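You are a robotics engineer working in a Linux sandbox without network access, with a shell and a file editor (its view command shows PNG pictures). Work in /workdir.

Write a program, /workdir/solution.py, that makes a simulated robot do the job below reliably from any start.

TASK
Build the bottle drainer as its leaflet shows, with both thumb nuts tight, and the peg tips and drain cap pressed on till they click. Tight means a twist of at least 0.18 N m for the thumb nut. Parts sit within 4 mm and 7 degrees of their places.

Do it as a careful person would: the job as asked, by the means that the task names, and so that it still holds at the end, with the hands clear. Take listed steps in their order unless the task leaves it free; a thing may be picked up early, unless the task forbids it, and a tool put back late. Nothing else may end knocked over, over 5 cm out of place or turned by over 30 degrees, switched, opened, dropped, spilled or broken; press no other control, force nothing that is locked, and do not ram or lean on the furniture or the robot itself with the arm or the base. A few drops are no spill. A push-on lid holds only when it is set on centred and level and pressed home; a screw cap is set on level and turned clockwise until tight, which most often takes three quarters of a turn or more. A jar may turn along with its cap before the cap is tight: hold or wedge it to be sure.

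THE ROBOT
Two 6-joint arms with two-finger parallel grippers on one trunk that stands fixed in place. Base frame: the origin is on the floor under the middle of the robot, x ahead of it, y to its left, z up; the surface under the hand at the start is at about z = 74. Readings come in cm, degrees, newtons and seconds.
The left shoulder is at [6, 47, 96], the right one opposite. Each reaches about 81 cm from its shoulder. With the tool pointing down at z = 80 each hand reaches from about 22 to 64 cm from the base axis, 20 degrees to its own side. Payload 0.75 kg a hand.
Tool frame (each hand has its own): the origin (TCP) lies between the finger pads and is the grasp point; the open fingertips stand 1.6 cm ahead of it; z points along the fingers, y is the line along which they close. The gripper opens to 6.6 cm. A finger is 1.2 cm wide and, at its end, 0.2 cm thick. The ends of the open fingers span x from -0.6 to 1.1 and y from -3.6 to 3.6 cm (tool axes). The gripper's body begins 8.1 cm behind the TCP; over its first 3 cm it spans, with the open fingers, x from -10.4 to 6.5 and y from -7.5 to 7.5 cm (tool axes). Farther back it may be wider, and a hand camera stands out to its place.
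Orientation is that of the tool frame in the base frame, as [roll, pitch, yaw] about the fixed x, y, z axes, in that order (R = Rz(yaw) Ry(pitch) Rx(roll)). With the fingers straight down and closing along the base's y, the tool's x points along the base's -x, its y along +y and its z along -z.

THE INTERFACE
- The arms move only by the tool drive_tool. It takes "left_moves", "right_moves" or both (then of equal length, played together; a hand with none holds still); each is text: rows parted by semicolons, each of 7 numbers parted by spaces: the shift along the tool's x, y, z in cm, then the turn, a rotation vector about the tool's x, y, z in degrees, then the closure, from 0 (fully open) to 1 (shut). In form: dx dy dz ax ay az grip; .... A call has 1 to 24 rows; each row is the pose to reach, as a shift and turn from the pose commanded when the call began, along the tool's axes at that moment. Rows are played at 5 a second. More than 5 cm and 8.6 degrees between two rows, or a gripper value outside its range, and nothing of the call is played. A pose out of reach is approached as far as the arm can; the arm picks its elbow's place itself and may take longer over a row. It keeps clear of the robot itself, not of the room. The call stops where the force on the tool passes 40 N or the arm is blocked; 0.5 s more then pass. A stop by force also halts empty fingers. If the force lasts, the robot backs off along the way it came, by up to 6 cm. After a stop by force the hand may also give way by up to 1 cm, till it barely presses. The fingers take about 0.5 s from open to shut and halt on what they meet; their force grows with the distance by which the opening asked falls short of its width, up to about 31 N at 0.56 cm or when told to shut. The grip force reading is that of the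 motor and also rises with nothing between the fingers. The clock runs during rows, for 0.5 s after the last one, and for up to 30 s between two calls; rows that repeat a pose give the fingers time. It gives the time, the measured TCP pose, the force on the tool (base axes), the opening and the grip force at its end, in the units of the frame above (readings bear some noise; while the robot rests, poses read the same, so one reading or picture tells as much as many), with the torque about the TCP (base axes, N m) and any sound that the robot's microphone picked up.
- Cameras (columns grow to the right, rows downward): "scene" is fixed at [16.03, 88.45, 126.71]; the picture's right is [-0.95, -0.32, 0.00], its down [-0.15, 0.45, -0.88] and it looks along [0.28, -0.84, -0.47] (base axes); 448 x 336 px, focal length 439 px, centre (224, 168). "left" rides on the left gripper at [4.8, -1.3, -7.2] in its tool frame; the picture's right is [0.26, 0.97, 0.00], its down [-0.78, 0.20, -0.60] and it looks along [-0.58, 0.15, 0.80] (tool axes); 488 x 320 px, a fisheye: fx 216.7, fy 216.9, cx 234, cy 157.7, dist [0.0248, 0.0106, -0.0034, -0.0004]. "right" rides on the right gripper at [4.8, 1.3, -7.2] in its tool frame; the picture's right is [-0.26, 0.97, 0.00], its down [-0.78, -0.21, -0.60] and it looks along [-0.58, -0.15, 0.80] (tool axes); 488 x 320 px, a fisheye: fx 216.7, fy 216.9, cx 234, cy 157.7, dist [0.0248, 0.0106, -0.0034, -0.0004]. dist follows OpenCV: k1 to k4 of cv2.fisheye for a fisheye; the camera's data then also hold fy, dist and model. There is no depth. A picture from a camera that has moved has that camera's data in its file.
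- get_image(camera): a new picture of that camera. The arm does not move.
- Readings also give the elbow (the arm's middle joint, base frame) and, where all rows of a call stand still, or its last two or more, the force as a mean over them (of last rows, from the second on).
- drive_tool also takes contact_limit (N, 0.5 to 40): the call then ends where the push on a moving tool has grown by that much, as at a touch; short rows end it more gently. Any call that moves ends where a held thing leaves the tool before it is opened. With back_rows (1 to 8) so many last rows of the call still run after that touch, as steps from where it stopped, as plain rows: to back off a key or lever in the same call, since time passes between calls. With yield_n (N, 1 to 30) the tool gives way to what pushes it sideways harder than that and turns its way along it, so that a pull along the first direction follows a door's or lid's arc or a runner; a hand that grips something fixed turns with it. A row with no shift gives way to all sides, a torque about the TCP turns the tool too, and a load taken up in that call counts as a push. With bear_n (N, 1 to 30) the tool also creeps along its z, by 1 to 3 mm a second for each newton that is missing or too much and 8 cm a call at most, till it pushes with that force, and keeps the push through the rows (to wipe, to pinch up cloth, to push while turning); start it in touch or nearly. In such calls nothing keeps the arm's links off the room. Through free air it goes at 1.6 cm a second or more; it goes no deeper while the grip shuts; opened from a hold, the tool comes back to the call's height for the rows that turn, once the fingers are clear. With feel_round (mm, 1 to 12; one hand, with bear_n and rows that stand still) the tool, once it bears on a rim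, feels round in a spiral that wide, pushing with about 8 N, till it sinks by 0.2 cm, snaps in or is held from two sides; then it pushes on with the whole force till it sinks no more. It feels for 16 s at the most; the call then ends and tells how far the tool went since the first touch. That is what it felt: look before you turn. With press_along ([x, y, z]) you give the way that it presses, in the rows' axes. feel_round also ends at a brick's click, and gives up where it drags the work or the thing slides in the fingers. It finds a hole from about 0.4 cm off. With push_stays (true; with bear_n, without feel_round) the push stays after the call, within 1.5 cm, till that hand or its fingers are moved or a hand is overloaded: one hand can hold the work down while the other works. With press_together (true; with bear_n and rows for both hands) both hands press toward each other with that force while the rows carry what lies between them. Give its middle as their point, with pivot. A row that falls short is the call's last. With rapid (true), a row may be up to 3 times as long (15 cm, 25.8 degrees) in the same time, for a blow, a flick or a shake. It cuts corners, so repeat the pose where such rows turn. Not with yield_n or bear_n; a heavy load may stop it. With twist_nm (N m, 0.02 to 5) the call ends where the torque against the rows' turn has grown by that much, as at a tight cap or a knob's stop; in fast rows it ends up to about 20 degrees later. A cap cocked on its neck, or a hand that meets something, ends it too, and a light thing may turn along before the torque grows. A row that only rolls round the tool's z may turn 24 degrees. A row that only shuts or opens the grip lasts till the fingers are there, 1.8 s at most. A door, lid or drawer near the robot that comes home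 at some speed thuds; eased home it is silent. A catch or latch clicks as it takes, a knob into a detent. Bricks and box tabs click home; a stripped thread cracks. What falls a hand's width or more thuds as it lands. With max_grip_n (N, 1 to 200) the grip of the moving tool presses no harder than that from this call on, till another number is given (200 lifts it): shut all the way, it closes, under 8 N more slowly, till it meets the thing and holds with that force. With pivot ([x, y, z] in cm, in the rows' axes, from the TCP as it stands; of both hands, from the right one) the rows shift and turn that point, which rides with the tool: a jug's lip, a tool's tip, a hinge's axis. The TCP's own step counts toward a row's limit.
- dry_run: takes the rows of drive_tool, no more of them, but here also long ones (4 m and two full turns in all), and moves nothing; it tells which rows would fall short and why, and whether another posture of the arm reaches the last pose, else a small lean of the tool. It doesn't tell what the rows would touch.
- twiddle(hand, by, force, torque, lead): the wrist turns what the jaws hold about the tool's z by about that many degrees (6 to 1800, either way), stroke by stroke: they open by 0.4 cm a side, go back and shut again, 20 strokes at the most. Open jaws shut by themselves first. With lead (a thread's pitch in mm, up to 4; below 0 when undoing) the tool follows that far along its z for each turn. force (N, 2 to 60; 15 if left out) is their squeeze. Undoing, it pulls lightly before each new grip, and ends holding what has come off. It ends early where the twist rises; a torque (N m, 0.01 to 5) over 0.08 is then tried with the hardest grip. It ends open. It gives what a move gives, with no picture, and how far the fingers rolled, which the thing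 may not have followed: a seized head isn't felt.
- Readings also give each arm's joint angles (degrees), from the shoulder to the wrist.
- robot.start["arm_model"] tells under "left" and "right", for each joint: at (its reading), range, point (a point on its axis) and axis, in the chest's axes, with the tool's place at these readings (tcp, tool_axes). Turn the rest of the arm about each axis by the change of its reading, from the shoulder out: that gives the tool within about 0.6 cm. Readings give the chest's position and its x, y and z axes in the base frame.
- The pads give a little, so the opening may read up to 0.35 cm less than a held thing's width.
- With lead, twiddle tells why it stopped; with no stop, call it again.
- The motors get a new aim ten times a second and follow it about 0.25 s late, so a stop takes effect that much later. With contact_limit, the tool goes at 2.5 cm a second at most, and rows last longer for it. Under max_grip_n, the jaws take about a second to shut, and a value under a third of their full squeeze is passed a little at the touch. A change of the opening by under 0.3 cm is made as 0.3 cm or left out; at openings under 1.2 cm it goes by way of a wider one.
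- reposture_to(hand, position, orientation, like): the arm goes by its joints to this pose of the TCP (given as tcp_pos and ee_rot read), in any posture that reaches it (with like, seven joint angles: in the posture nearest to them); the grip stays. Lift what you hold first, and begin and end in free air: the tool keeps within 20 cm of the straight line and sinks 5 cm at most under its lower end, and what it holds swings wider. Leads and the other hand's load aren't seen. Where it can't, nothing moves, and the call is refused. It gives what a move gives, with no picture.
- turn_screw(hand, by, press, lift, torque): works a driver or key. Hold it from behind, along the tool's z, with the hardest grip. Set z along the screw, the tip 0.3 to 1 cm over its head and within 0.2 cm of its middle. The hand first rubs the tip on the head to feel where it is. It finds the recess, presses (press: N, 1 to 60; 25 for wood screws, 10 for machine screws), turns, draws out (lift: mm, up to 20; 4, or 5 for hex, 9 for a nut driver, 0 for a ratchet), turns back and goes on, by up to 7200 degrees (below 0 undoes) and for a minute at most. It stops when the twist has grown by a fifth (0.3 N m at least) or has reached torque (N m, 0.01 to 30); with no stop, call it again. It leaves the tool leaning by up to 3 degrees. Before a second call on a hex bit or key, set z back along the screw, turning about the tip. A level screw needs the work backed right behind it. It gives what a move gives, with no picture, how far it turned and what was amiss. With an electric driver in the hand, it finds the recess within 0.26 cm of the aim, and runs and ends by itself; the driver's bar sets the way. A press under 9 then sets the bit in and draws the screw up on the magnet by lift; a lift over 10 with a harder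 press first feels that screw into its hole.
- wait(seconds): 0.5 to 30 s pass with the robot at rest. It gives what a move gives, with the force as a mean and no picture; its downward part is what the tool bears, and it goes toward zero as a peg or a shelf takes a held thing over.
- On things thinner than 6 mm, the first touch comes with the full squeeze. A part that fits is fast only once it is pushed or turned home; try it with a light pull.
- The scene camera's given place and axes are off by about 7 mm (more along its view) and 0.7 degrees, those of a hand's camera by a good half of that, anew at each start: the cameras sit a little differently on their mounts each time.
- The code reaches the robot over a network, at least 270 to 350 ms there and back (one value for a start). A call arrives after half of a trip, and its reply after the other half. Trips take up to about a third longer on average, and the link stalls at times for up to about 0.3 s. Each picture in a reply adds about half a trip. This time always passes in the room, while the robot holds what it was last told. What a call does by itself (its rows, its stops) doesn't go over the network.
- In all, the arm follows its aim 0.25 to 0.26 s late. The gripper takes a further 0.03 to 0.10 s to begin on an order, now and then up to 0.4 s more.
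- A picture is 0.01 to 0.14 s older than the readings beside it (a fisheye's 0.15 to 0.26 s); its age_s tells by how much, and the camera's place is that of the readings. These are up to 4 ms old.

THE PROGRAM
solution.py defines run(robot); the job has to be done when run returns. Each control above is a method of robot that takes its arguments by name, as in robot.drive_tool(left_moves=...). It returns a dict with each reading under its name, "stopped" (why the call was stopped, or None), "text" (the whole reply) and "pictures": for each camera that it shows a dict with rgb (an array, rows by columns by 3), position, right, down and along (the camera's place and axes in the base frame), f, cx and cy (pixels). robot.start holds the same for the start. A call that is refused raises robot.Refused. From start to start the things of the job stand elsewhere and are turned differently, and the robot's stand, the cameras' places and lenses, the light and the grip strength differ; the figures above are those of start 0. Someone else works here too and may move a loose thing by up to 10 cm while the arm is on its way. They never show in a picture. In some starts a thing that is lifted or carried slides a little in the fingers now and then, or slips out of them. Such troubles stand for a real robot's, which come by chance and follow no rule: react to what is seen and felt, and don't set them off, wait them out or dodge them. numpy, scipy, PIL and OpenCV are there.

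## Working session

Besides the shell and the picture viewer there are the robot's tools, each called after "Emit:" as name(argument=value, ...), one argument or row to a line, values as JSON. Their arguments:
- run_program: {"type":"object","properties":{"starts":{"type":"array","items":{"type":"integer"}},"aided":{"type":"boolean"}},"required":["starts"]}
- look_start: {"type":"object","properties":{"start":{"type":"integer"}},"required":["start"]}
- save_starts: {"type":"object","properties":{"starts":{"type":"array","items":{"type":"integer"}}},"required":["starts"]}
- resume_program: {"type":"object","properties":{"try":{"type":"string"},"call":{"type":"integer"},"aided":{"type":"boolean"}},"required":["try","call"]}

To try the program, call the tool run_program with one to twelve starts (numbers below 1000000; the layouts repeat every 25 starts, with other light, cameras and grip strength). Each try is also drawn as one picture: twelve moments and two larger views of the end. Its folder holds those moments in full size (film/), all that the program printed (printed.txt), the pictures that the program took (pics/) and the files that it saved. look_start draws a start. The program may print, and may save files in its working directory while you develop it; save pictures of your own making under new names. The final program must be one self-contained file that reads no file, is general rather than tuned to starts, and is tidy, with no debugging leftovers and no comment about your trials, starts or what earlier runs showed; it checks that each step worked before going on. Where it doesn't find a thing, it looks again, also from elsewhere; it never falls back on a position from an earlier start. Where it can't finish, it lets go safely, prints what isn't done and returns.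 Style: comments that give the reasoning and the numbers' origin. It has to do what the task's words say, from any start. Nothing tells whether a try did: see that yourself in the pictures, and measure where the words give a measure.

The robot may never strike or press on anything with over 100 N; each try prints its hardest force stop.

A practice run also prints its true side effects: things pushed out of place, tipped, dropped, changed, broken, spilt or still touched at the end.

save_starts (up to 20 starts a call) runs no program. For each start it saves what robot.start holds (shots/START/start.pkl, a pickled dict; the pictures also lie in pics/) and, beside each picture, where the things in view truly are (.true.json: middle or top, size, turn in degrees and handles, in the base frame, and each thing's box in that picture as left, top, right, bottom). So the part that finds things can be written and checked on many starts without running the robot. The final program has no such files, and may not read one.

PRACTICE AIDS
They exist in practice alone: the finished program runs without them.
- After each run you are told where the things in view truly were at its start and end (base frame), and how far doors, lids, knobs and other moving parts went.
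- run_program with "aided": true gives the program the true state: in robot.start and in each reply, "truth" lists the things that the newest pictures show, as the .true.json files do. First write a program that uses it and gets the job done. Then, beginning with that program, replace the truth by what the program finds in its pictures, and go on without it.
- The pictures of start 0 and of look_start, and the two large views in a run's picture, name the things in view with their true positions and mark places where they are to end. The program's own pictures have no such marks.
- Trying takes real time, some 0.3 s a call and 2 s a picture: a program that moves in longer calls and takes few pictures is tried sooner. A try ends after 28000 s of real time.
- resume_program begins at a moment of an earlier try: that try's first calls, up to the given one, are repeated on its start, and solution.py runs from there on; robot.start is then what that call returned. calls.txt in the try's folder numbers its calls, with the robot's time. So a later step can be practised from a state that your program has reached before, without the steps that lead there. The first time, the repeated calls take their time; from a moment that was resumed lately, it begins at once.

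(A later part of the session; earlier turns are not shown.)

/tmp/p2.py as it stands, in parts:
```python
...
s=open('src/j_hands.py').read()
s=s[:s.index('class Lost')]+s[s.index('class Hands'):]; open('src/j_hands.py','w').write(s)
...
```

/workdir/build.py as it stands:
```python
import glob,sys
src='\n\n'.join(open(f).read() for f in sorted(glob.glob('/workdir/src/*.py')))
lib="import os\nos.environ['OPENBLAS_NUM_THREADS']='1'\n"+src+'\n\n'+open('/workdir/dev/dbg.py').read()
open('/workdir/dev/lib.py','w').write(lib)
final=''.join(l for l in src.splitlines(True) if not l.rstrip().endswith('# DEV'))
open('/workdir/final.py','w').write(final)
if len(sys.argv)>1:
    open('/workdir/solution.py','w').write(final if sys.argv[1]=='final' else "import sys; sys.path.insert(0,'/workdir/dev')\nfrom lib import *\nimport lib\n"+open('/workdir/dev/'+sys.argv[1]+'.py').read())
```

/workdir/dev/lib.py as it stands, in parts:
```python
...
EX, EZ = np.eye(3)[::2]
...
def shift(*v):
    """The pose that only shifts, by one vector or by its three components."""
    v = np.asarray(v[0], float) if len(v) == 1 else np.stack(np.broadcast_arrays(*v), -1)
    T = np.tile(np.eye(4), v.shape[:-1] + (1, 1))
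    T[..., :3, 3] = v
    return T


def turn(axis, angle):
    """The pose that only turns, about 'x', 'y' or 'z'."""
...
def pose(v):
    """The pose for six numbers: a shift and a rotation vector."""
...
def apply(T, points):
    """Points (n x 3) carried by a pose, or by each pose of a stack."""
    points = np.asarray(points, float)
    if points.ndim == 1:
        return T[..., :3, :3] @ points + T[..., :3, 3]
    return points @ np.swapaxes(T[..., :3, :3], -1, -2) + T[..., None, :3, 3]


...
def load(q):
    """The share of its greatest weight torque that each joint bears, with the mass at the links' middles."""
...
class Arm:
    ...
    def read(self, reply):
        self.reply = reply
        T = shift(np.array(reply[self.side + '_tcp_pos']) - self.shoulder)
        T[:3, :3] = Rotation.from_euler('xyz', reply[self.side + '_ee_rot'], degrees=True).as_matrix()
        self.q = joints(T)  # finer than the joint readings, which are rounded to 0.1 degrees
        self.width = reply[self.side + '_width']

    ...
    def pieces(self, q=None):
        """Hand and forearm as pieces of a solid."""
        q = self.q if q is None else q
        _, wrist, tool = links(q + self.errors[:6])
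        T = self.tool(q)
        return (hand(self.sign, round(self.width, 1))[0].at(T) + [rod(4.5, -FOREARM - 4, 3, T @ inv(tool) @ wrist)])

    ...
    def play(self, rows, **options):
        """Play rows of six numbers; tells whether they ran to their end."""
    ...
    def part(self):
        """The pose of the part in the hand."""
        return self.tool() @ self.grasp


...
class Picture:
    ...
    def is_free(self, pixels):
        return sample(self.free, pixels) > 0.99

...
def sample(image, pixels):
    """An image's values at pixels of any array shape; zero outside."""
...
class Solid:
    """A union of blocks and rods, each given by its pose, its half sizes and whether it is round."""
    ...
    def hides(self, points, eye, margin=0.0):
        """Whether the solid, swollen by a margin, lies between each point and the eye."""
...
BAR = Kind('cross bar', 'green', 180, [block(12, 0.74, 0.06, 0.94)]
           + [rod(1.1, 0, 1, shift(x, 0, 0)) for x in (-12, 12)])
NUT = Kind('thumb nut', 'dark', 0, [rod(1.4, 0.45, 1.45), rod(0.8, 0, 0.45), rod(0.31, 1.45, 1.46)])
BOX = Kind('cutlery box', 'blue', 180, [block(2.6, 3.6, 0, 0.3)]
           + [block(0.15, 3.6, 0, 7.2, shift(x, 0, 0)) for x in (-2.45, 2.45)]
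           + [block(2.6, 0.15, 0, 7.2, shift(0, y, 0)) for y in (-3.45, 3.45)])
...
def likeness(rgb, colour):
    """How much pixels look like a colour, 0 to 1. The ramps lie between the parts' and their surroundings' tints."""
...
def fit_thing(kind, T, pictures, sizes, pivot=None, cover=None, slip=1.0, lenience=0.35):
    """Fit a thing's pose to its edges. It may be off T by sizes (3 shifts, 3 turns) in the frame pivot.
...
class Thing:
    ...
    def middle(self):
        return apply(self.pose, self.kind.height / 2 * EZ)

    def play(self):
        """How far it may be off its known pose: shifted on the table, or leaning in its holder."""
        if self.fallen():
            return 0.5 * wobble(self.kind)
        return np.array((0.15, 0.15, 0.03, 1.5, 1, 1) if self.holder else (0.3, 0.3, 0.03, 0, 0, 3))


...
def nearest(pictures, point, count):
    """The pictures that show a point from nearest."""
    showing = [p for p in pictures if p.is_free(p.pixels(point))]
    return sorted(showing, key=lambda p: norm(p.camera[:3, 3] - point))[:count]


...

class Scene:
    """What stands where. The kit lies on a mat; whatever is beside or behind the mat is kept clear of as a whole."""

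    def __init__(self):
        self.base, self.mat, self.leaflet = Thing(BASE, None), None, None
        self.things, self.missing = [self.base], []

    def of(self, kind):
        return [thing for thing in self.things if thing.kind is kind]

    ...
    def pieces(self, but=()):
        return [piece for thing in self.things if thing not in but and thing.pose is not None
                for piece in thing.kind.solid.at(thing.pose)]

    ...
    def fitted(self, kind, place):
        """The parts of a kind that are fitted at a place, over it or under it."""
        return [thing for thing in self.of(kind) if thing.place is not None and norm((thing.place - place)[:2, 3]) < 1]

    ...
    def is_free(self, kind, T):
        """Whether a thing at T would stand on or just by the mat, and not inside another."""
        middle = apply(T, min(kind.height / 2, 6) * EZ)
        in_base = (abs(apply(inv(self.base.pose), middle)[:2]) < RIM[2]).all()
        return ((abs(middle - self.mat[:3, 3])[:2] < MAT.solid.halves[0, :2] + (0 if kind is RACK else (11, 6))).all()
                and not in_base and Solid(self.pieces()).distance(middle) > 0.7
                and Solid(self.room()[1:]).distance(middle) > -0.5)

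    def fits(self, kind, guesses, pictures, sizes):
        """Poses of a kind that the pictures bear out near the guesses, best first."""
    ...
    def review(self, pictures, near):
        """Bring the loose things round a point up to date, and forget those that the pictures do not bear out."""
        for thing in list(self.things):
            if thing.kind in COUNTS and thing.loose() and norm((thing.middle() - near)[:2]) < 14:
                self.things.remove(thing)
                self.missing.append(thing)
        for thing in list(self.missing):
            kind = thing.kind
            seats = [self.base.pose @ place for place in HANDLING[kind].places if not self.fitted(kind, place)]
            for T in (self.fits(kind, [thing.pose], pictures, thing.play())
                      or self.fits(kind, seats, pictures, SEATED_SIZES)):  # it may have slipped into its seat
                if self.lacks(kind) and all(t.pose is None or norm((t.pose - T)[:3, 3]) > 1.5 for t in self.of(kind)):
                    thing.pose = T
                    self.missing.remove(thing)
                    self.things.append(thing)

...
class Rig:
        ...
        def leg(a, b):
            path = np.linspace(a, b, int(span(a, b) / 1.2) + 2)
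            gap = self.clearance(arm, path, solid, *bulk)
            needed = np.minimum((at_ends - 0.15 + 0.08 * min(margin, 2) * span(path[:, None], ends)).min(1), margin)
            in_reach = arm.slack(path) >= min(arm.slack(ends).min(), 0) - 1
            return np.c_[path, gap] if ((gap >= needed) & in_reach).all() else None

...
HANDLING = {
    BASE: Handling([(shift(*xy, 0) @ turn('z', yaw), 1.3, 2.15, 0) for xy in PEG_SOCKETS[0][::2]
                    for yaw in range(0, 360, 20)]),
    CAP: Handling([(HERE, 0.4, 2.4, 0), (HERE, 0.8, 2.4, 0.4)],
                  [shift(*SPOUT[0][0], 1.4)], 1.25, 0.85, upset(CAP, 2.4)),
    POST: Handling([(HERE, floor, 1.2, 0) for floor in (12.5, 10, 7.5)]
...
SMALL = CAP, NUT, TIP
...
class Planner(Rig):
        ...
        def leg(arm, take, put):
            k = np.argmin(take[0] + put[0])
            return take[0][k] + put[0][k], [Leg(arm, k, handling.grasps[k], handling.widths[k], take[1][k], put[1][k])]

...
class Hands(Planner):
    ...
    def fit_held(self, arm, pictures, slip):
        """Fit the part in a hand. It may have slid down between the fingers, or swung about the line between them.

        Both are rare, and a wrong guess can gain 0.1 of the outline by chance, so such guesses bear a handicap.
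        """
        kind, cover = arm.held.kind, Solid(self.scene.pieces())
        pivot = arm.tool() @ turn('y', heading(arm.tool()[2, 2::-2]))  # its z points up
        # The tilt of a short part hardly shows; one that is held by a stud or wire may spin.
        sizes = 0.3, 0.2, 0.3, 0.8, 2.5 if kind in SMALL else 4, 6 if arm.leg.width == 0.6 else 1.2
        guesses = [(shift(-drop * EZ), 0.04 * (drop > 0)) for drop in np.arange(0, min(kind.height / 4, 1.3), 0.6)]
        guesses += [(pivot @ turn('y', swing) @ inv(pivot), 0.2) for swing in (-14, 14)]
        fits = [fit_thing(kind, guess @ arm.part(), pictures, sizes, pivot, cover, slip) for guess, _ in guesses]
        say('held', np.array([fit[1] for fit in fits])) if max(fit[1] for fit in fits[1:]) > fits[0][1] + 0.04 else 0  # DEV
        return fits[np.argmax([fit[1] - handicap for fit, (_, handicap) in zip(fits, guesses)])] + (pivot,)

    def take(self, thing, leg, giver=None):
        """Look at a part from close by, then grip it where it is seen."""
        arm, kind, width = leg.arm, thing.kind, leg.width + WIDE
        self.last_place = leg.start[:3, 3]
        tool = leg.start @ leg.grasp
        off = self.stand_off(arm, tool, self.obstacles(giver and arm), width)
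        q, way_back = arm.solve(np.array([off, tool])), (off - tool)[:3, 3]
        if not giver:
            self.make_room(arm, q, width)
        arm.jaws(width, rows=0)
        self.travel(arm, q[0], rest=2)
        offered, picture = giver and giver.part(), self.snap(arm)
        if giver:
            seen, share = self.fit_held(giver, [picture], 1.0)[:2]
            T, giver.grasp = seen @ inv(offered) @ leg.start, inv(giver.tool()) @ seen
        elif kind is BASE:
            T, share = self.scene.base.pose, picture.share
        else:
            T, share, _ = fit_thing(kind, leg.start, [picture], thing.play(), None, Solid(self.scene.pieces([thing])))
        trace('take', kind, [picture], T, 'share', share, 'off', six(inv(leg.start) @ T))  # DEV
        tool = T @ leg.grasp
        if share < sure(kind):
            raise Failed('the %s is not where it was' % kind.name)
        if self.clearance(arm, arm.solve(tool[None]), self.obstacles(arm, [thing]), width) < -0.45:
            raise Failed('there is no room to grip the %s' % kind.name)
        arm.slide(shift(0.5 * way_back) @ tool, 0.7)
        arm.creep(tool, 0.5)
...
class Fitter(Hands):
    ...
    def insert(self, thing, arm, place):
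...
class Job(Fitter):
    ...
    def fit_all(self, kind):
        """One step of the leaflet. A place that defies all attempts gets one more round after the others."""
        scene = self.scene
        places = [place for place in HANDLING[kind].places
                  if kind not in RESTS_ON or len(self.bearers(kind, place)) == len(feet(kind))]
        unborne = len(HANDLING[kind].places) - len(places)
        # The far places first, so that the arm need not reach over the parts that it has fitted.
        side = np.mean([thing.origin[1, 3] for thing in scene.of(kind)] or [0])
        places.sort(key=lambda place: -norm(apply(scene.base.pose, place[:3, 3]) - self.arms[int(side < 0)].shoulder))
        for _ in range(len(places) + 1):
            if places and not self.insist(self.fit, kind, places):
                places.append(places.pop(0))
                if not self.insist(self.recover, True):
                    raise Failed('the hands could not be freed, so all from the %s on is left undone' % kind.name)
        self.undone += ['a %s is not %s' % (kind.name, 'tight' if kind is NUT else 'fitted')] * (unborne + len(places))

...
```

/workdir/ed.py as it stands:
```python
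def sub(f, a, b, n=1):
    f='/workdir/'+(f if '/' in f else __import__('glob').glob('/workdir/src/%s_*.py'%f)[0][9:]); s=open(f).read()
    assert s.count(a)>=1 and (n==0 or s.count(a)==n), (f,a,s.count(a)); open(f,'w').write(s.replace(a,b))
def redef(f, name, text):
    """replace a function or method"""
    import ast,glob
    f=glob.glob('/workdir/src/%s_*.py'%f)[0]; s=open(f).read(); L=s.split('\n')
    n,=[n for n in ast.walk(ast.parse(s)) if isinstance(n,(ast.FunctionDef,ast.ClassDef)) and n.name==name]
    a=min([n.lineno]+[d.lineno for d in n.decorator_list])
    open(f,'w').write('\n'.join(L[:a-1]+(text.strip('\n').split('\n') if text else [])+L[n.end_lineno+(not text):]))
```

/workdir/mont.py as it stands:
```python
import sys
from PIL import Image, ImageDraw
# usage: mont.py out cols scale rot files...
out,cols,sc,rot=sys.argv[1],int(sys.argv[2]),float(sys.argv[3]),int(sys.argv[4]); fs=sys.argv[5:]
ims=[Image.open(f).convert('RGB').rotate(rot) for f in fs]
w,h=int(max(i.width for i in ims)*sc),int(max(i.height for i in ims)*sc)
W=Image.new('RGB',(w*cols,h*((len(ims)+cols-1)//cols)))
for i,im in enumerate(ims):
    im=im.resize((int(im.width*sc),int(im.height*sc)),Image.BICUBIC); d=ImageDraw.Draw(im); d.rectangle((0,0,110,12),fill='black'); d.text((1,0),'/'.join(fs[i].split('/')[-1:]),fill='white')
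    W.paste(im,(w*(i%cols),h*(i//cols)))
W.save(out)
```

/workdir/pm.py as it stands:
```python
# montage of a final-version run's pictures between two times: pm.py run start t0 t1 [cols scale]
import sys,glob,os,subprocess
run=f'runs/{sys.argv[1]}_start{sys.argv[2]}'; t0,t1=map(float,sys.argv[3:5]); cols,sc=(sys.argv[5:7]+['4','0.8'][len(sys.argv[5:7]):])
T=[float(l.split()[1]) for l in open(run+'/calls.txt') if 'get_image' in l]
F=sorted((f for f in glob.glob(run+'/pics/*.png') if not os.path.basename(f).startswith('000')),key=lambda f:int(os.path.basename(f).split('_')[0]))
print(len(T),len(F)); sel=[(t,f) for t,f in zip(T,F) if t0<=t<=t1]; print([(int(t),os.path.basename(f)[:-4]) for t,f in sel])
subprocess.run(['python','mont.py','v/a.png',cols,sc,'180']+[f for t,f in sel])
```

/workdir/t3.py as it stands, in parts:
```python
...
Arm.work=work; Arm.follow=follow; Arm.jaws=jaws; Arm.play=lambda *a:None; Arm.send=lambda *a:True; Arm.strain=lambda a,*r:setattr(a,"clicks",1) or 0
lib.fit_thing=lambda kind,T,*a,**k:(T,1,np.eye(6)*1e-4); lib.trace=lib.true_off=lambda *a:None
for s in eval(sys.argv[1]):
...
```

```bash
cd /workdir && cat > /tmp/p.py <<'EOF'
from ed import *
sub('g', '''class Scene:
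''', '''def pushed_along(T, pictures, cover):
    """How far the bar lies from a pose along its own length. Its long edges do not tell that, but its green does."""
    along, across, height = np.meshgrid(np.arange(-24, 24, 0.25), (-0.5, 0.5), (0.2, 0.9), indexing='ij')
    points, votes = apply(T, np.stack([along, across, height], -1).reshape(-1, 3)), np.zeros(len(along))
    for picture in pictures:
        pixels = picture.pixels(points)
        seen = picture.is_free(pixels) & ~cover.hides(points, picture.camera[:3, 3], 0.3)
        green = likeness(sample(picture.rgb, pixels), BAR.colour).reshape(along.shape).max(1).min(1)
        votes += (green - 0.4) * seen.reshape(len(along), -1).all(1)
    shifts = np.arange(-11, 11, 0.25)
    return shifts[np.argmax((abs(along[:, 0, 0] - shifts[:, None]) < 13) @ votes - 0.4 * abs(shifts))]


class Scene:
''')
EOF
PYTHONPATH=. python /tmp/p.py && python build.py && cat > t56.py <<'EOF'
import sys; sys.path.insert(0,'dev')
from lib import *
import glob,re
for f in sorted(glob.glob('runs/01[678]_start*/out.txt')):
    ns=re.findall(r'#(\d+) take cross bar',open(f).read())
    if not ns: continue
    tag,kind,pics,T=pickle.load(open(f[:-7]+'tr/%s.pkl'%ns[0],'rb'))
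    J=pickle.load(open(f[:-7]+'survey.pkl','rb')); bar=J.scene.of(BAR)[0]; cover=Solid(J.scene.pieces([bar]))
    ds=(-10,-6,-3,0,3,6,10)
    print(f[5:-8],np.array([pushed_along(T@shift(-d,0,0),pics,cover) for d in ds]),np.array([pushed_along(bar.pose@shift(-d,0,0),nearest(J.pictures,bar.middle(),6),cover)-d for d in ds[1::2]]))
EOF
python t56.py > /tmp/a.txt &
cat > t57.py <<'EOF'
import sys; sys.path.insert(0,'dev')
from lib import *
import glob,re
D={};r=np.random.default_rng(0)
for f in sorted(glob.glob('runs/01[678]_start*/out.txt')):
    for n,name,sh in re.findall(r'#(\d+) take (cutlery box|thumb nut|drain cap|cross bar) .* share ([\d.]+)',open(f).read()):
        tag,kind,pics,T=pickle.load(open(f[:-7]+'tr/%s.pkl'%n,'rb'))
        if T[2,3]>75: continue
        d=D.setdefault(name,[[],[]]); d[0].append(float(sh))
        for k in range(16 if kind is BOX else 5):
            g=shift(apply(turn('z',r.uniform(0,360)),EX*r.uniform(3,10)))@T@turn('z',r.uniform(-10,10))
            d[1].append(fit_thing(kind,g,pics,(0.3,0.3,0.03,0,0,3))[1])
for k,(a,b) in D.items(): print(k,'true',np.sort(a)[:12],'false pct 50/80/90/95/99',np.percentile(b,(50,80,90,95,99)))
EOF
python t57.py; wait; cat /tmp/a.txt
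```

```text
drain cap true [0.43 0.44 0.5  0.56 0.59 0.6  0.62 0.63 0.64 0.64 0.65 0.66] false pct 50/80/90/95/99 [0.05 0.1  0.12 0.15 0.18]
cross bar true [0.05 0.36 0.48 0.5  0.51 0.52 0.52 0.54 0.55 0.55 0.55 0.57] false pct 50/80/90/95/99 [0.09 0.18 0.28 0.52 0.58]
thumb nut true [0.   0.08 0.09 0.55 0.56 0.58 0.61 0.61 0.62 0.63 0.63 0.64] false pct 50/80/90/95/99 [0.13 0.26 0.33 0.4  0.46]
cutlery box true [0.18 0.22 0.49 0.51 0.56 0.57 0.57 0.58 0.59 0.6  0.6  0.61] false pct 50/80/90/95/99 [0.14 0.2  0.25 0.28 0.36]
016_start57 [-9.25 -5.25 -2.25  0.75  3.75  6.75 10.75] [ 0.25  0.   -0.25]
016_start58 [-9.25 -5.25 -2.25  0.75  3.75  6.75 10.75] [-0.25 -0.25 -0.25]
016_start59 [-9.5  -5.5  -2.5   0.25  3.25  6.25 10.25] [0.25 0.25 0.25]
016_start60 [-9.25 -5.25 -2.25  0.75  3.75  6.75 10.75] [-0.25 -0.25 -0.25]
016_start61 [-9.25 -5.25 -2.25  0.75  3.75  6.75 10.75] [-0.25 -0.25 -0.25]
016_start62 [-9.25 -5.25 -2.25  0.75  3.75  6.75 10.75] [ 0.25  0.   -0.25]
016_start63 [-9.   -5.   -2.    1.    4.    7.   10.75] [ 0.    0.   -0.25]
016_start64 [-8.75 -4.75 -1.75  1.25  4.25  7.25 10.75] [-0.25 -0.25 -0.25]
016_start65 [-8.75 -4.75 -1.75  1.    4.    7.   10.75] [ 0.25  0.   -0.25]
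016_start66 [-9.25 -5.25 -2.25  0.75  3.75  6.75 10.75] [0.25 0.25 0.25]
016_start67 [-9.25 -5.25 -2.25  0.75  3.75  6.75 10.75] [ 0.25  0.   -0.25]
016_start68 [-9.   -5.   -2.    1.    4.    7.   10.75] [-0.25 -0.25 -0.25]
017_start1001 [-9.5 -5.5 -2.5  0.5  3.5  6.5 10.5] [0.25 0.25 0.25]
017_start1007 [-9.25 -5.25 -2.25  0.5   3.5   6.5  10.5 ] [-0.25 -0.25 -0.5 ]
017_start1013 [-9.5 -5.5 -2.5  0.5  3.5  6.5 10.5] [-0.25 -0.25 -0.25]
017_start1019 [-9.5 -5.5 -2.5  0.5  3.5  6.5 10.5] [0.25 0.25 0.25]
017_start69 [-9.25 -5.25 -2.25  0.5   3.5   6.5  10.5 ] [0.25 0.25 0.25]
017_start70 [-9.25 -5.25 -2.25  0.75  3.75  6.75 10.75] [0.25 0.25 0.25]
017_start71 [-9.75 -5.75 -2.75  0.25  3.25  6.25 10.25] [0.25 0.25 0.25]
017_start72 [-9.75 -5.75 -2.75  0.25  3.25  6.25 10.25] [0.25 0.   0.  ]
017_start73 [-9.   -5.   -2.    0.75  3.75  6.75 10.75] [ 0.25  0.   -0.25]
017_start74 [-9.75 -5.75 -2.75  0.25  3.25  6.25 10.25] [ 0.25  0.25 -0.25]
017_start85 [-8.75 -4.75 -1.75  1.    4.    7.   10.75] [-0.5 -0.5 -0.5]
017_start90 [-9.   -5.   -2.    1.    4.    7.   10.75] [ 0.    0.   -0.25]
018_start75 [-9.5 -5.5 -2.5  0.5  3.5  6.5 10.5] [0.25 0.25 0.25]
018_start76 [-9.25 -5.25 -2.25  0.75  3.75  6.75 10.75] [0.25 0.25 0.25]
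018_start77 [-9.25 -5.25 -2.25  0.75  3.75  6.75 10.75] [0.25 0.25 0.25]
018_start78 [-8.25 -4.25 -1.25  1.5   4.5   7.5  10.75] [-0.25 -0.25 -0.25]
018_start79 [-10.25  -6.25  -3.25  -0.25   2.75   5.75   9.75] [-0.25 -0.25 -0.25]
018_start81 [-9.5 -5.5 -2.5  0.5  3.5  6.5 10.5] [-0.25 -0.25 -0.25]
018_start82 [-9.5  -5.5  -2.5   0.25  3.25  6.25 10.25] [ 0.25  0.   -0.25]
018_start83 [-9.5 -5.5 -2.5  0.5  3.5  6.5 10.5] [-0.25 -0.25 -0.25]
018_start84 [-9.5 -5.5 -2.5  0.5  3.5  6.5 10.5] [0.5  0.25 0.25]
018_start94 [-9.25 -5.25 -2.25  0.75  3.75  6.75 10.75] [0.5 0.5 0.5]
018_start95 [-9.   -5.   -2.    1.    4.    7.   10.75] [0.25 0.25 0.25]
```

```bash
cd /workdir && python - <<'EOF'
import glob,re,numpy as np
np.set_printoptions(precision=2,suppress=True,linewidth=200)
for tag in ('take','done'):
  D={}
  for f in sorted(glob.glob('runs/01[678]_start*/out.txt')):
    for name,sh in re.findall(r'#\d+ %s (.*?) base .*? share ([\d.]+)'%tag,open(f).read()): D.setdefault(name,[]).append(float(sh))
  for k,v in D.items(): print(tag,k,len(v),np.sort(v)[:14])
EOF
python pm.py 019 114 2325 2440 5 0.7
```

```text
take base 31 [0.48 0.49 0.5  0.51 0.51 0.52 0.54 0.54 0.54 0.56 0.56 0.56 0.56 0.58]
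take drain cap 46 [0.43 0.44 0.5  0.56 0.59 0.6  0.62 0.63 0.64 0.64 0.65 0.66 0.66 0.66]
take square post 103 [0.56 0.56 0.58 0.59 0.6  0.6  0.61 0.61 0.62 0.62 0.62 0.62 0.62 0.63]
take cross bar 40 [0.05 0.36 0.48 0.5  0.51 0.52 0.52 0.54 0.55 0.55 0.55 0.57 0.57 0.58]
take thumb nut 111 [0.   0.08 0.09 0.55 0.56 0.58 0.61 0.61 0.62 0.63 0.63 0.64 0.65 0.65]
take cutlery box 54 [0.18 0.22 0.49 0.51 0.56 0.57 0.57 0.58 0.59 0.6  0.6  0.61 0.62 0.62]
take divider 49 [0.36 0.4  0.4  0.43 0.44 0.47 0.48 0.49 0.5  0.5  0.51 0.51 0.51 0.51]
take saucer hoop 142 [0.31 0.37 0.59 0.59 0.59 0.63 0.64 0.65 0.65 0.65 0.66 0.66 0.66 0.66]
take bottle peg 136 [0.33 0.34 0.36 0.37 0.42 0.45 0.46 0.46 0.47 0.48 0.49 0.49 0.5  0.5 ]
take peg tip 172 [0.04 0.68 0.69 0.7  0.71 0.71 0.72 0.72 0.73 0.73 0.74 0.74 0.74 0.74]
done square post 120 [0.57 0.64 0.65 0.65 0.66 0.66 0.66 0.67 0.67 0.67 0.67 0.67 0.67 0.68]
done cross bar 61 [0.09 0.12 0.55 0.59 0.6  0.63 0.64 0.65 0.67 0.67 0.68 0.68 0.68 0.68]
done cutlery box 61 [0.31 0.35 0.36 0.36 0.38 0.38 0.38 0.39 0.4  0.41 0.41 0.41 0.41 0.42]
done divider 62 [0.3  0.33 0.34 0.34 0.37 0.38 0.39 0.41 0.41 0.42 0.43 0.45 0.45 0.45]
done saucer hoop 239 [0.24 0.31 0.47 0.5  0.52 0.56 0.58 0.59 0.6  0.62 0.62 0.62 0.62 0.64]
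done bottle peg 234 [0.44 0.51 0.51 0.52 0.53 0.54 0.54 0.54 0.55 0.56 0.56 0.56 0.56 0.56]
done drain cap 29 [0.53 0.58 0.6  0.67 0.68 0.69 0.7  0.71 0.72 0.75 0.76 0.76 0.76 0.78]
done peg tip 113 [0.58 0.6  0.63 0.63 0.64 0.66 0.66 0.67 0.67 0.68 0.69 0.69 0.69 0.7 ]
done thumb nut 58 [0.25 0.26 0.66 0.7  0.72 0.73 0.74 0.75 0.75 0.76 0.76 0.77 0.77 0.78]
236 236
[(2327, '985_left'), (2328, '986_right'), (2342, '990_left'), (2368, '1000_left'), (2379, '1003_right'), (2401, '1012_left'), (2401, '1013_right'), (2409, '1016_left'), (2414, '1018_right'), (2437, '1026_left')]
```

View /workdir/v/a.png

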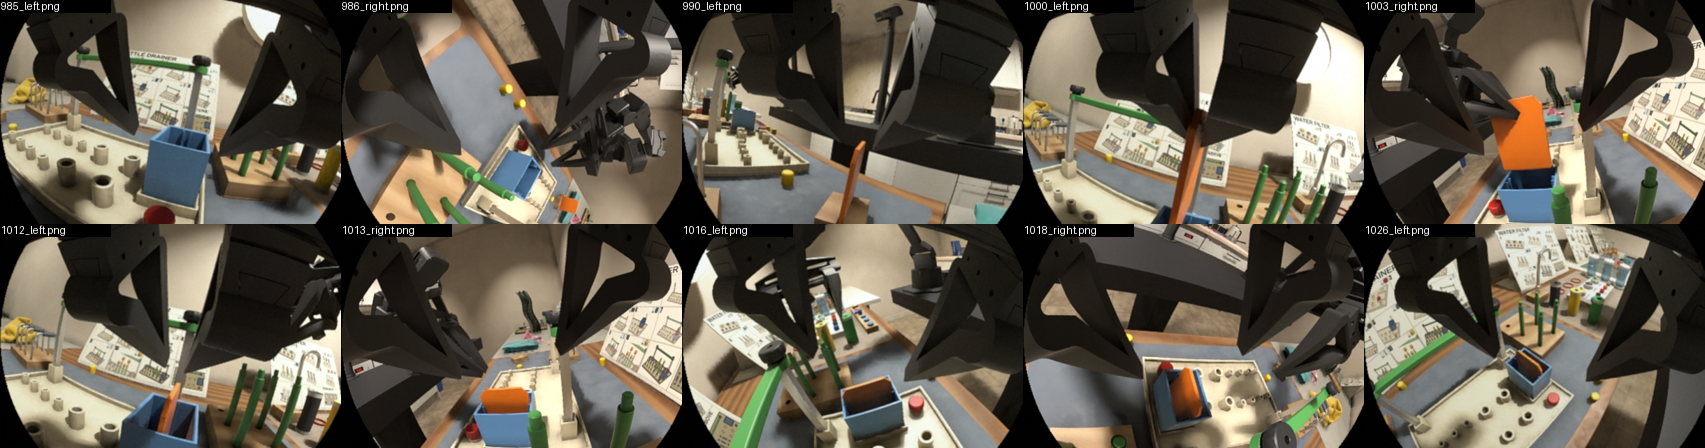

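```bash
cd /workdir && cat > /tmp/p.py <<'EOF'
from ed import *
sub('g', '''            kind = thing.kind
            seats =''', '''            kind, last = thing.kind, thing.pose
            if kind is BAR:
                last = last @ shift(pushed_along(last, pictures, Solid(self.pieces())) * EX)
            seats =''')
sub('g', "self.fits(kind, [thing.pose], pictures, thing.play())", "self.fits(kind, [last], pictures, thing.play())")
sub('j', '''        # The tilt of a short part hardly shows; one that is held by a stud or wire may spin.
        sizes = 0.3, 0.2, 0.3, 0.8, 2.5 if kind in SMALL else 4, 6 if arm.leg.width == 0.6 else 1.2
''', '''        # The tilt of a short part hardly shows. One that is held by a stud or wire may spin, while the fingers
        # set the box's heading better than its gleaming sides tell it.
        spin = 6 if arm.leg.width == 0.6 else 0 if kind is BOX else 1.2
        sizes = 0.3, 0.2, 0.3, 0.8, 2.5 if kind in SMALL else 4, spin
''')
sub('j', '''    def take(self, thing, leg, giver=None):
''', '''    def fit_lying(self, thing, T, picture):
        """Fit a part where it was last seen; gives its pose and the share of its outline that speaks for it.

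        One without a rack may have been pushed since, and then its old outline can still be met in part. So it bears
        a handicap of 0.1, unless the scene has just been looked at again.
        """
        cover = Solid(self.scene.pieces([thing]))
        if thing.kind is BAR and abs(pushed_along(T, [picture], cover)) > 2:
            return T, 0
        T, share, _ = fit_thing(thing.kind, T, [picture], thing.play(), None, cover)
        return T, share - 0.1 * (thing.holder is None and not self.whim)

    def take(self, thing, leg, giver=None):
''')
sub('j', "T, share, _ = fit_thing(kind, leg.start, [picture], thing.play(), None, Solid(self.scene.pieces([thing])))", "T, share = self.fit_lying(thing, leg.start, picture)")
sub('l', '''        unborne = len''', '''        if kind is NUT and not scene.fitted(BAR, *HANDLING[BAR].places):
            places = []
        unborne = len''')
EOF
PYTHONPATH=. python /tmp/p.py && python build.py && for f in runs/01[0-8]_start*/out.txt; do grep -B3 -m1 "left the tool" $f | cut -c1-150 | sed "s|^|$(basename $(dirname $f)) |"; done; grep -h TRUTH runs/01[5-8]_start*/out.txt | awk '$NF>12' | cut -c1-110 | head -50
```

```text
011_start3 [2 4s c1] ===== cutlery box L23+R45 5.81
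011_start3 [5 12s c1] #1 take cutlery box base [-100] share 0.67 off [0.   0.   0.03 0.   0.   0.17]
011_start3 [8 18s c1] gripped 5.12 [ 0.02 -0.04 -0.3  -0.05 -0.09 -0.19]
011_start3 [9 21s c1]   ! ['stopped in row 6 (left hand): the held thing left the tool (reset)']
012_start25 [300 761s c36] #27 nut thumb nut base [73] 0.57 [-0.04 -0.01  0.31] [43.07  6.22 94.17]
012_start25 [305 780s c36] stroke 325 2075 [0.03 0.02 0.12] 0.04 2.58
012_start25 [309 793s c36] #28 nut thumb nut base [75] 0.59 [-0.04 -0.01  0.21] [43.04  6.2  94.09]
012_start25 [314 810s c36]   ! ['stopped in row 4 (left hand): the held thing left the tool (reset)']
012_start26 [404 999s c56] #40 nut thumb nut base [-100] 0.34 [0.03 0.   0.54] [ 49.56   6.88 -90.64]
012_start26 [408 1015s c56] stroke 145 2215 [-0.41  0.45  0.12] 0.48 2.57
012_start26 [411 1022s c57] #41 nut thumb nut base [-100] 0.48 [0.08 0.04 0.59] [ 49.56   6.88 -90.64]
012_start26 [414 1028s c57]   ! ['stopped in row 12 (left hand): the held thing left the tool (reset)']
012_start28 [470 1093s c41] #56 nut thumb nut base [-100] 0.64 [ 0.09 -0.07 -0.05] [ 52.32  -8.34 -91.42]
012_start28 [473 1104s c41] stroke 75 2715 [-0.12  0.08  0.15] 0.46 2.56
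012_start28 [476 1110s c41] #57 nut thumb nut base [-100] 0.61 [ 0.08 -0.07 -0.04] [ 52.32  -8.34 -91.42]
012_start28 [479 1116s c41]   ! ['stopped in row 8 (left hand): the held thing left the tool (reset)']
012_start29 [384 921s c47] #38 nut thumb nut base [-100] 0.49 [ 0.01 -0.03 -0.02] [ 50.4    4.54 -92.33]
012_start29 [388 932s c47] stroke 125 2155 [0.   0.04 0.54] 0.25 2.60
012_start29 [391 938s c47] #39 nut thumb nut base [-100] 0.50 [-0.   -0.03 -0.06] [ 50.4    4.54 -92.33]
012_start29 [395 949s c47]   ! ['stopped in row 11 (left hand): the held thing left the tool (reset)']
012_start31 [392 983s c58]   ! ['stopped in row 4 (left hand): the torque grew by the amount asked (reset)']
012_start31 [392 983s c58] stroke 5 2250 [-0.04 -0.07  0.33] -0.44 2.59
012_start31 [396 987s c58] #41 nut thumb nut base [73] 0.52 [-0.   -0.03 -0.1 ] [ 40.37  10.8  -90.09]
012_start31 [399 996s c59]   ! ['stopped in row 19 (left hand): the held thing left the tool (reset)']
012_start32 [361 942s c46] #39 nut thumb nut base [-100] 0.39 [ 0.03 -0.02 -0.02] [ 49.43   3.88 -98.72]
012_start32 [364 954s c46] stroke 115 2665 [-0.08  0.04  0.23] 0.34 2.70
012_start32 [367 960s c46] #40 nut thumb nut base [-100] 0.42 [ 0.05 -0.   -0.06] [ 49.43   3.88 -98.72]
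012_start32 [370 971s c46]   ! ['stopped in row 19 (left hand): the held thing left the tool (reset)']
014_start40 [186 481s c52] #13 take cross bar base [51] share 0.44 off [-0.16 -0.01  0.    0.    0.   -0.25]
014_start40 [189 486s c52] gripped 1.51 [ 0.12  0.06 -0.02]
014_start40 [190 490s c52] TRUTH cross bar [22.9  4.  74.5] tilt 180 yaw -98.00 hand 9
014_start40 [190 490s c52]   ! ['stopped in row 12 (left hand): the held thing left the tool (reset)']
014_start41 [583 1368s c63] ===== thumb nut L35 2.35
014_start41 [586 1377s c63] #42 take thumb nut base [-100] share 0.68 off [-0.4  -0.02 -0.02 -0.    0.    0.  ]
014_start41 [589 1383s c63] gripped 2.54 [ 0.13 -0.17 -0.04]
014_start41 [590 1386s c63]   ! ['stopped in row 9 (left hand): the held thing left the tool (reset)']
016_start67 [235 581s c44] #21 take cross bar base [50] share 0.52 off [-0.24 -0.04  0.01  0.   -0.    0.48]
016_start67 [238 587s c44] gripped 1.49 [-0.02  0.07 -0.14]
016_start67 [240 594s c45] TRUTH cross bar [37.6  9.2 77.7] tilt 92 yaw -140.00 hand 14
016_start67 [240 594s c45]   ! ['stopped in row 10 (left hand): the held thing left the tool (reset)']
[81 193s c16] TRUTH cutlery box [52.3 17.2 77.6] tilt 0 yaw 37.00 hand 15
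[455 996s c37] TRUTH drainer base [47.4  2.1 76.2] tilt 0 yaw 101.00 hand 22
[459 1005s c37] TRUTH drainer base [48.3  2.7 76.2] tilt 0 yaw 103.00 hand 23
[916 2268s c87] TRUTH saucer hoop [23.2 28.2  0.5] tilt 88 yaw 141.00 hand 99
[240 594s c45] TRUTH cross bar [37.6  9.2 77.7] tilt 92 yaw -140.00 hand 14
[871 2060s c65] TRUTH drainer base [40.3  9.8 76.2] tilt 0 yaw -69.00 hand 28
[871 2060s c65] TRUTH saucer hoop [57.4  9.7 74.5] tilt 88 yaw -29.00 hand 29
[871 2060s c65] TRUTH saucer hoop [23.  12.3  3.3] tilt 55 yaw 108.00 hand 94
[871 2060s c65] TRUTH saucer hoop [40.9 23.3 76.6] tilt 98 yaw 20.00 hand 32
[871 2060s c65] TRUTH saucer hoop [40.9 27.3 10.2] tilt 168 yaw 173.00 hand 90
[871 2060s c65] TRUTH cross bar [ 10.8 -21.3   5. ] tilt 167 yaw 69.00 hand 93
[872 2062s c65] TRUTH saucer hoop [39.2 -9.5  0.5] tilt 88 yaw 72.00 hand 89
[282 739s c27] TRUTH bottle peg [ 44.9 -26.5  74.6] tilt 90 yaw -14.00 hand 18
[307 803s c28] TRUTH square post [44.8 -6.4 75.9] tilt 101 yaw 57.00 hand 23
[354 929s c30] TRUTH cutlery box [30.  42.6 76.6] tilt 90 yaw 79.00 hand 16
[378 990s c31] TRUTH bottle peg [ 35.7 -12.1  74.6] tilt 90 yaw -85.00 hand 20
[426 1116s c32] TRUTH saucer hoop [65.9 13.3 77. ] tilt 125 yaw -89.00 hand 17
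[426 1116s c32] TRUTH saucer hoop [56.3  3.4 77. ] tilt 105 yaw -37.00 hand 15
[207 546s c23] TRUTH saucer hoop [66.6 22.6 74.5] tilt 88 yaw 22.00 hand 23
[231 607s c24] TRUTH cutlery divider [36.9 17.6 74.8] tilt 87 yaw 179.00 hand 21
[303 800s c27] TRUTH saucer hoop [43.6 30.  74.5] tilt 88 yaw -82.00 hand 18
[376 996s c29] TRUTH square post [61.9 -9.4 74.6] tilt 90 yaw -174.00 hand 18
[423 1129s c31] TRUTH peg tip [22.2 10.6 41. ] tilt 118 yaw -5.00 hand 38
[424 1130s c31] TRUTH peg tip [19.7 31.2  0.9] tilt 90 yaw -125.00 hand 80
[266 707s c26] TRUTH cutlery divider [39.7 15.3 75.4] tilt 106 yaw -180.00 hand 18
[315 831s c28] TRUTH square post [ 49.8 -32.2  74.6] tilt 90 yaw -68.00 hand 21
[339 894s c29] TRUTH saucer hoop [43.4 30.1 75.8] tilt 102 yaw 54.00 hand 20
[339 894s c29] TRUTH cutlery box [32.6 29.1 77.6] tilt 0 yaw 81.00 hand 26
[420 1102s c32] TRUTH saucer hoop [51.9 35.4 78.9] tilt 9 yaw 2.00 hand 14
[185 474s c22] TRUTH peg tip [50.7 44.2 75. ] tilt 93 yaw 161.00 hand 16
[186 478s c22] TRUTH peg tip [48.6 44.7 74.9] tilt 89 yaw -7.00 hand 35
[233 601s c24] TRUTH saucer hoop [55.3 27.3 75.8] tilt 90 yaw 72.00 hand 14
[257 661s c24] TRUTH cutlery divider [29.3 43.4 75.5] tilt 98 yaw -4.00 hand 17
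[258 664s c24] TRUTH cutlery divider [28.1 43.6 74.2] tilt 90 yaw 7.00 hand 33
[306 786s c26] TRUTH square post [39.6  9.1 74.6] tilt 90 yaw -22.00 hand 30
[330 853s c27] TRUTH saucer hoop [46.9 37.7 74.6] tilt 90 yaw -68.00 hand 15
[380 978s c28] TRUTH bottle peg [43.1  4.8 75.9] tilt 104 yaw 131.00 hand 18
[404 1044s c29] TRUTH bottle peg [39.5  3.2 75. ] tilt 86 yaw 139.00 hand 21
[404 1044s c29] TRUTH square post [42.6  3.4 75.5] tilt 85 yaw 170.00 hand 19
[428 1110s c30] TRUTH saucer hoop [51.3 36.3 75.8] tilt 96 yaw -33.00 hand 14
```

```bash
cd /workdir && sed -i 's/^lib.fit_thing=/lib.pushed_along=lambda *a:0; lib.fit_thing=/' t3.py && python t3.py "[76]" && python lint.py && python build.py e6 && df -h /workdir | tail -1 && du -sh runs
```

```text
76: [57  7] -88 |tip R10_ |nut R10_ |BL15_[48  6] |cap R5 |pos R45 >L55 R35 |bar L35 |nut R15_ L15 rl172/20 R30 rr112/45 |box L45 |div L30 >R40 |hoo L5 L5 L10 L16 |peg R30 R25 R20 R15 |tip R25 L15 R15 L10 33s
mem 191
unused def run
undefined set()
/dev/vda        252G   17G   65G  21% /
15G	runs
```

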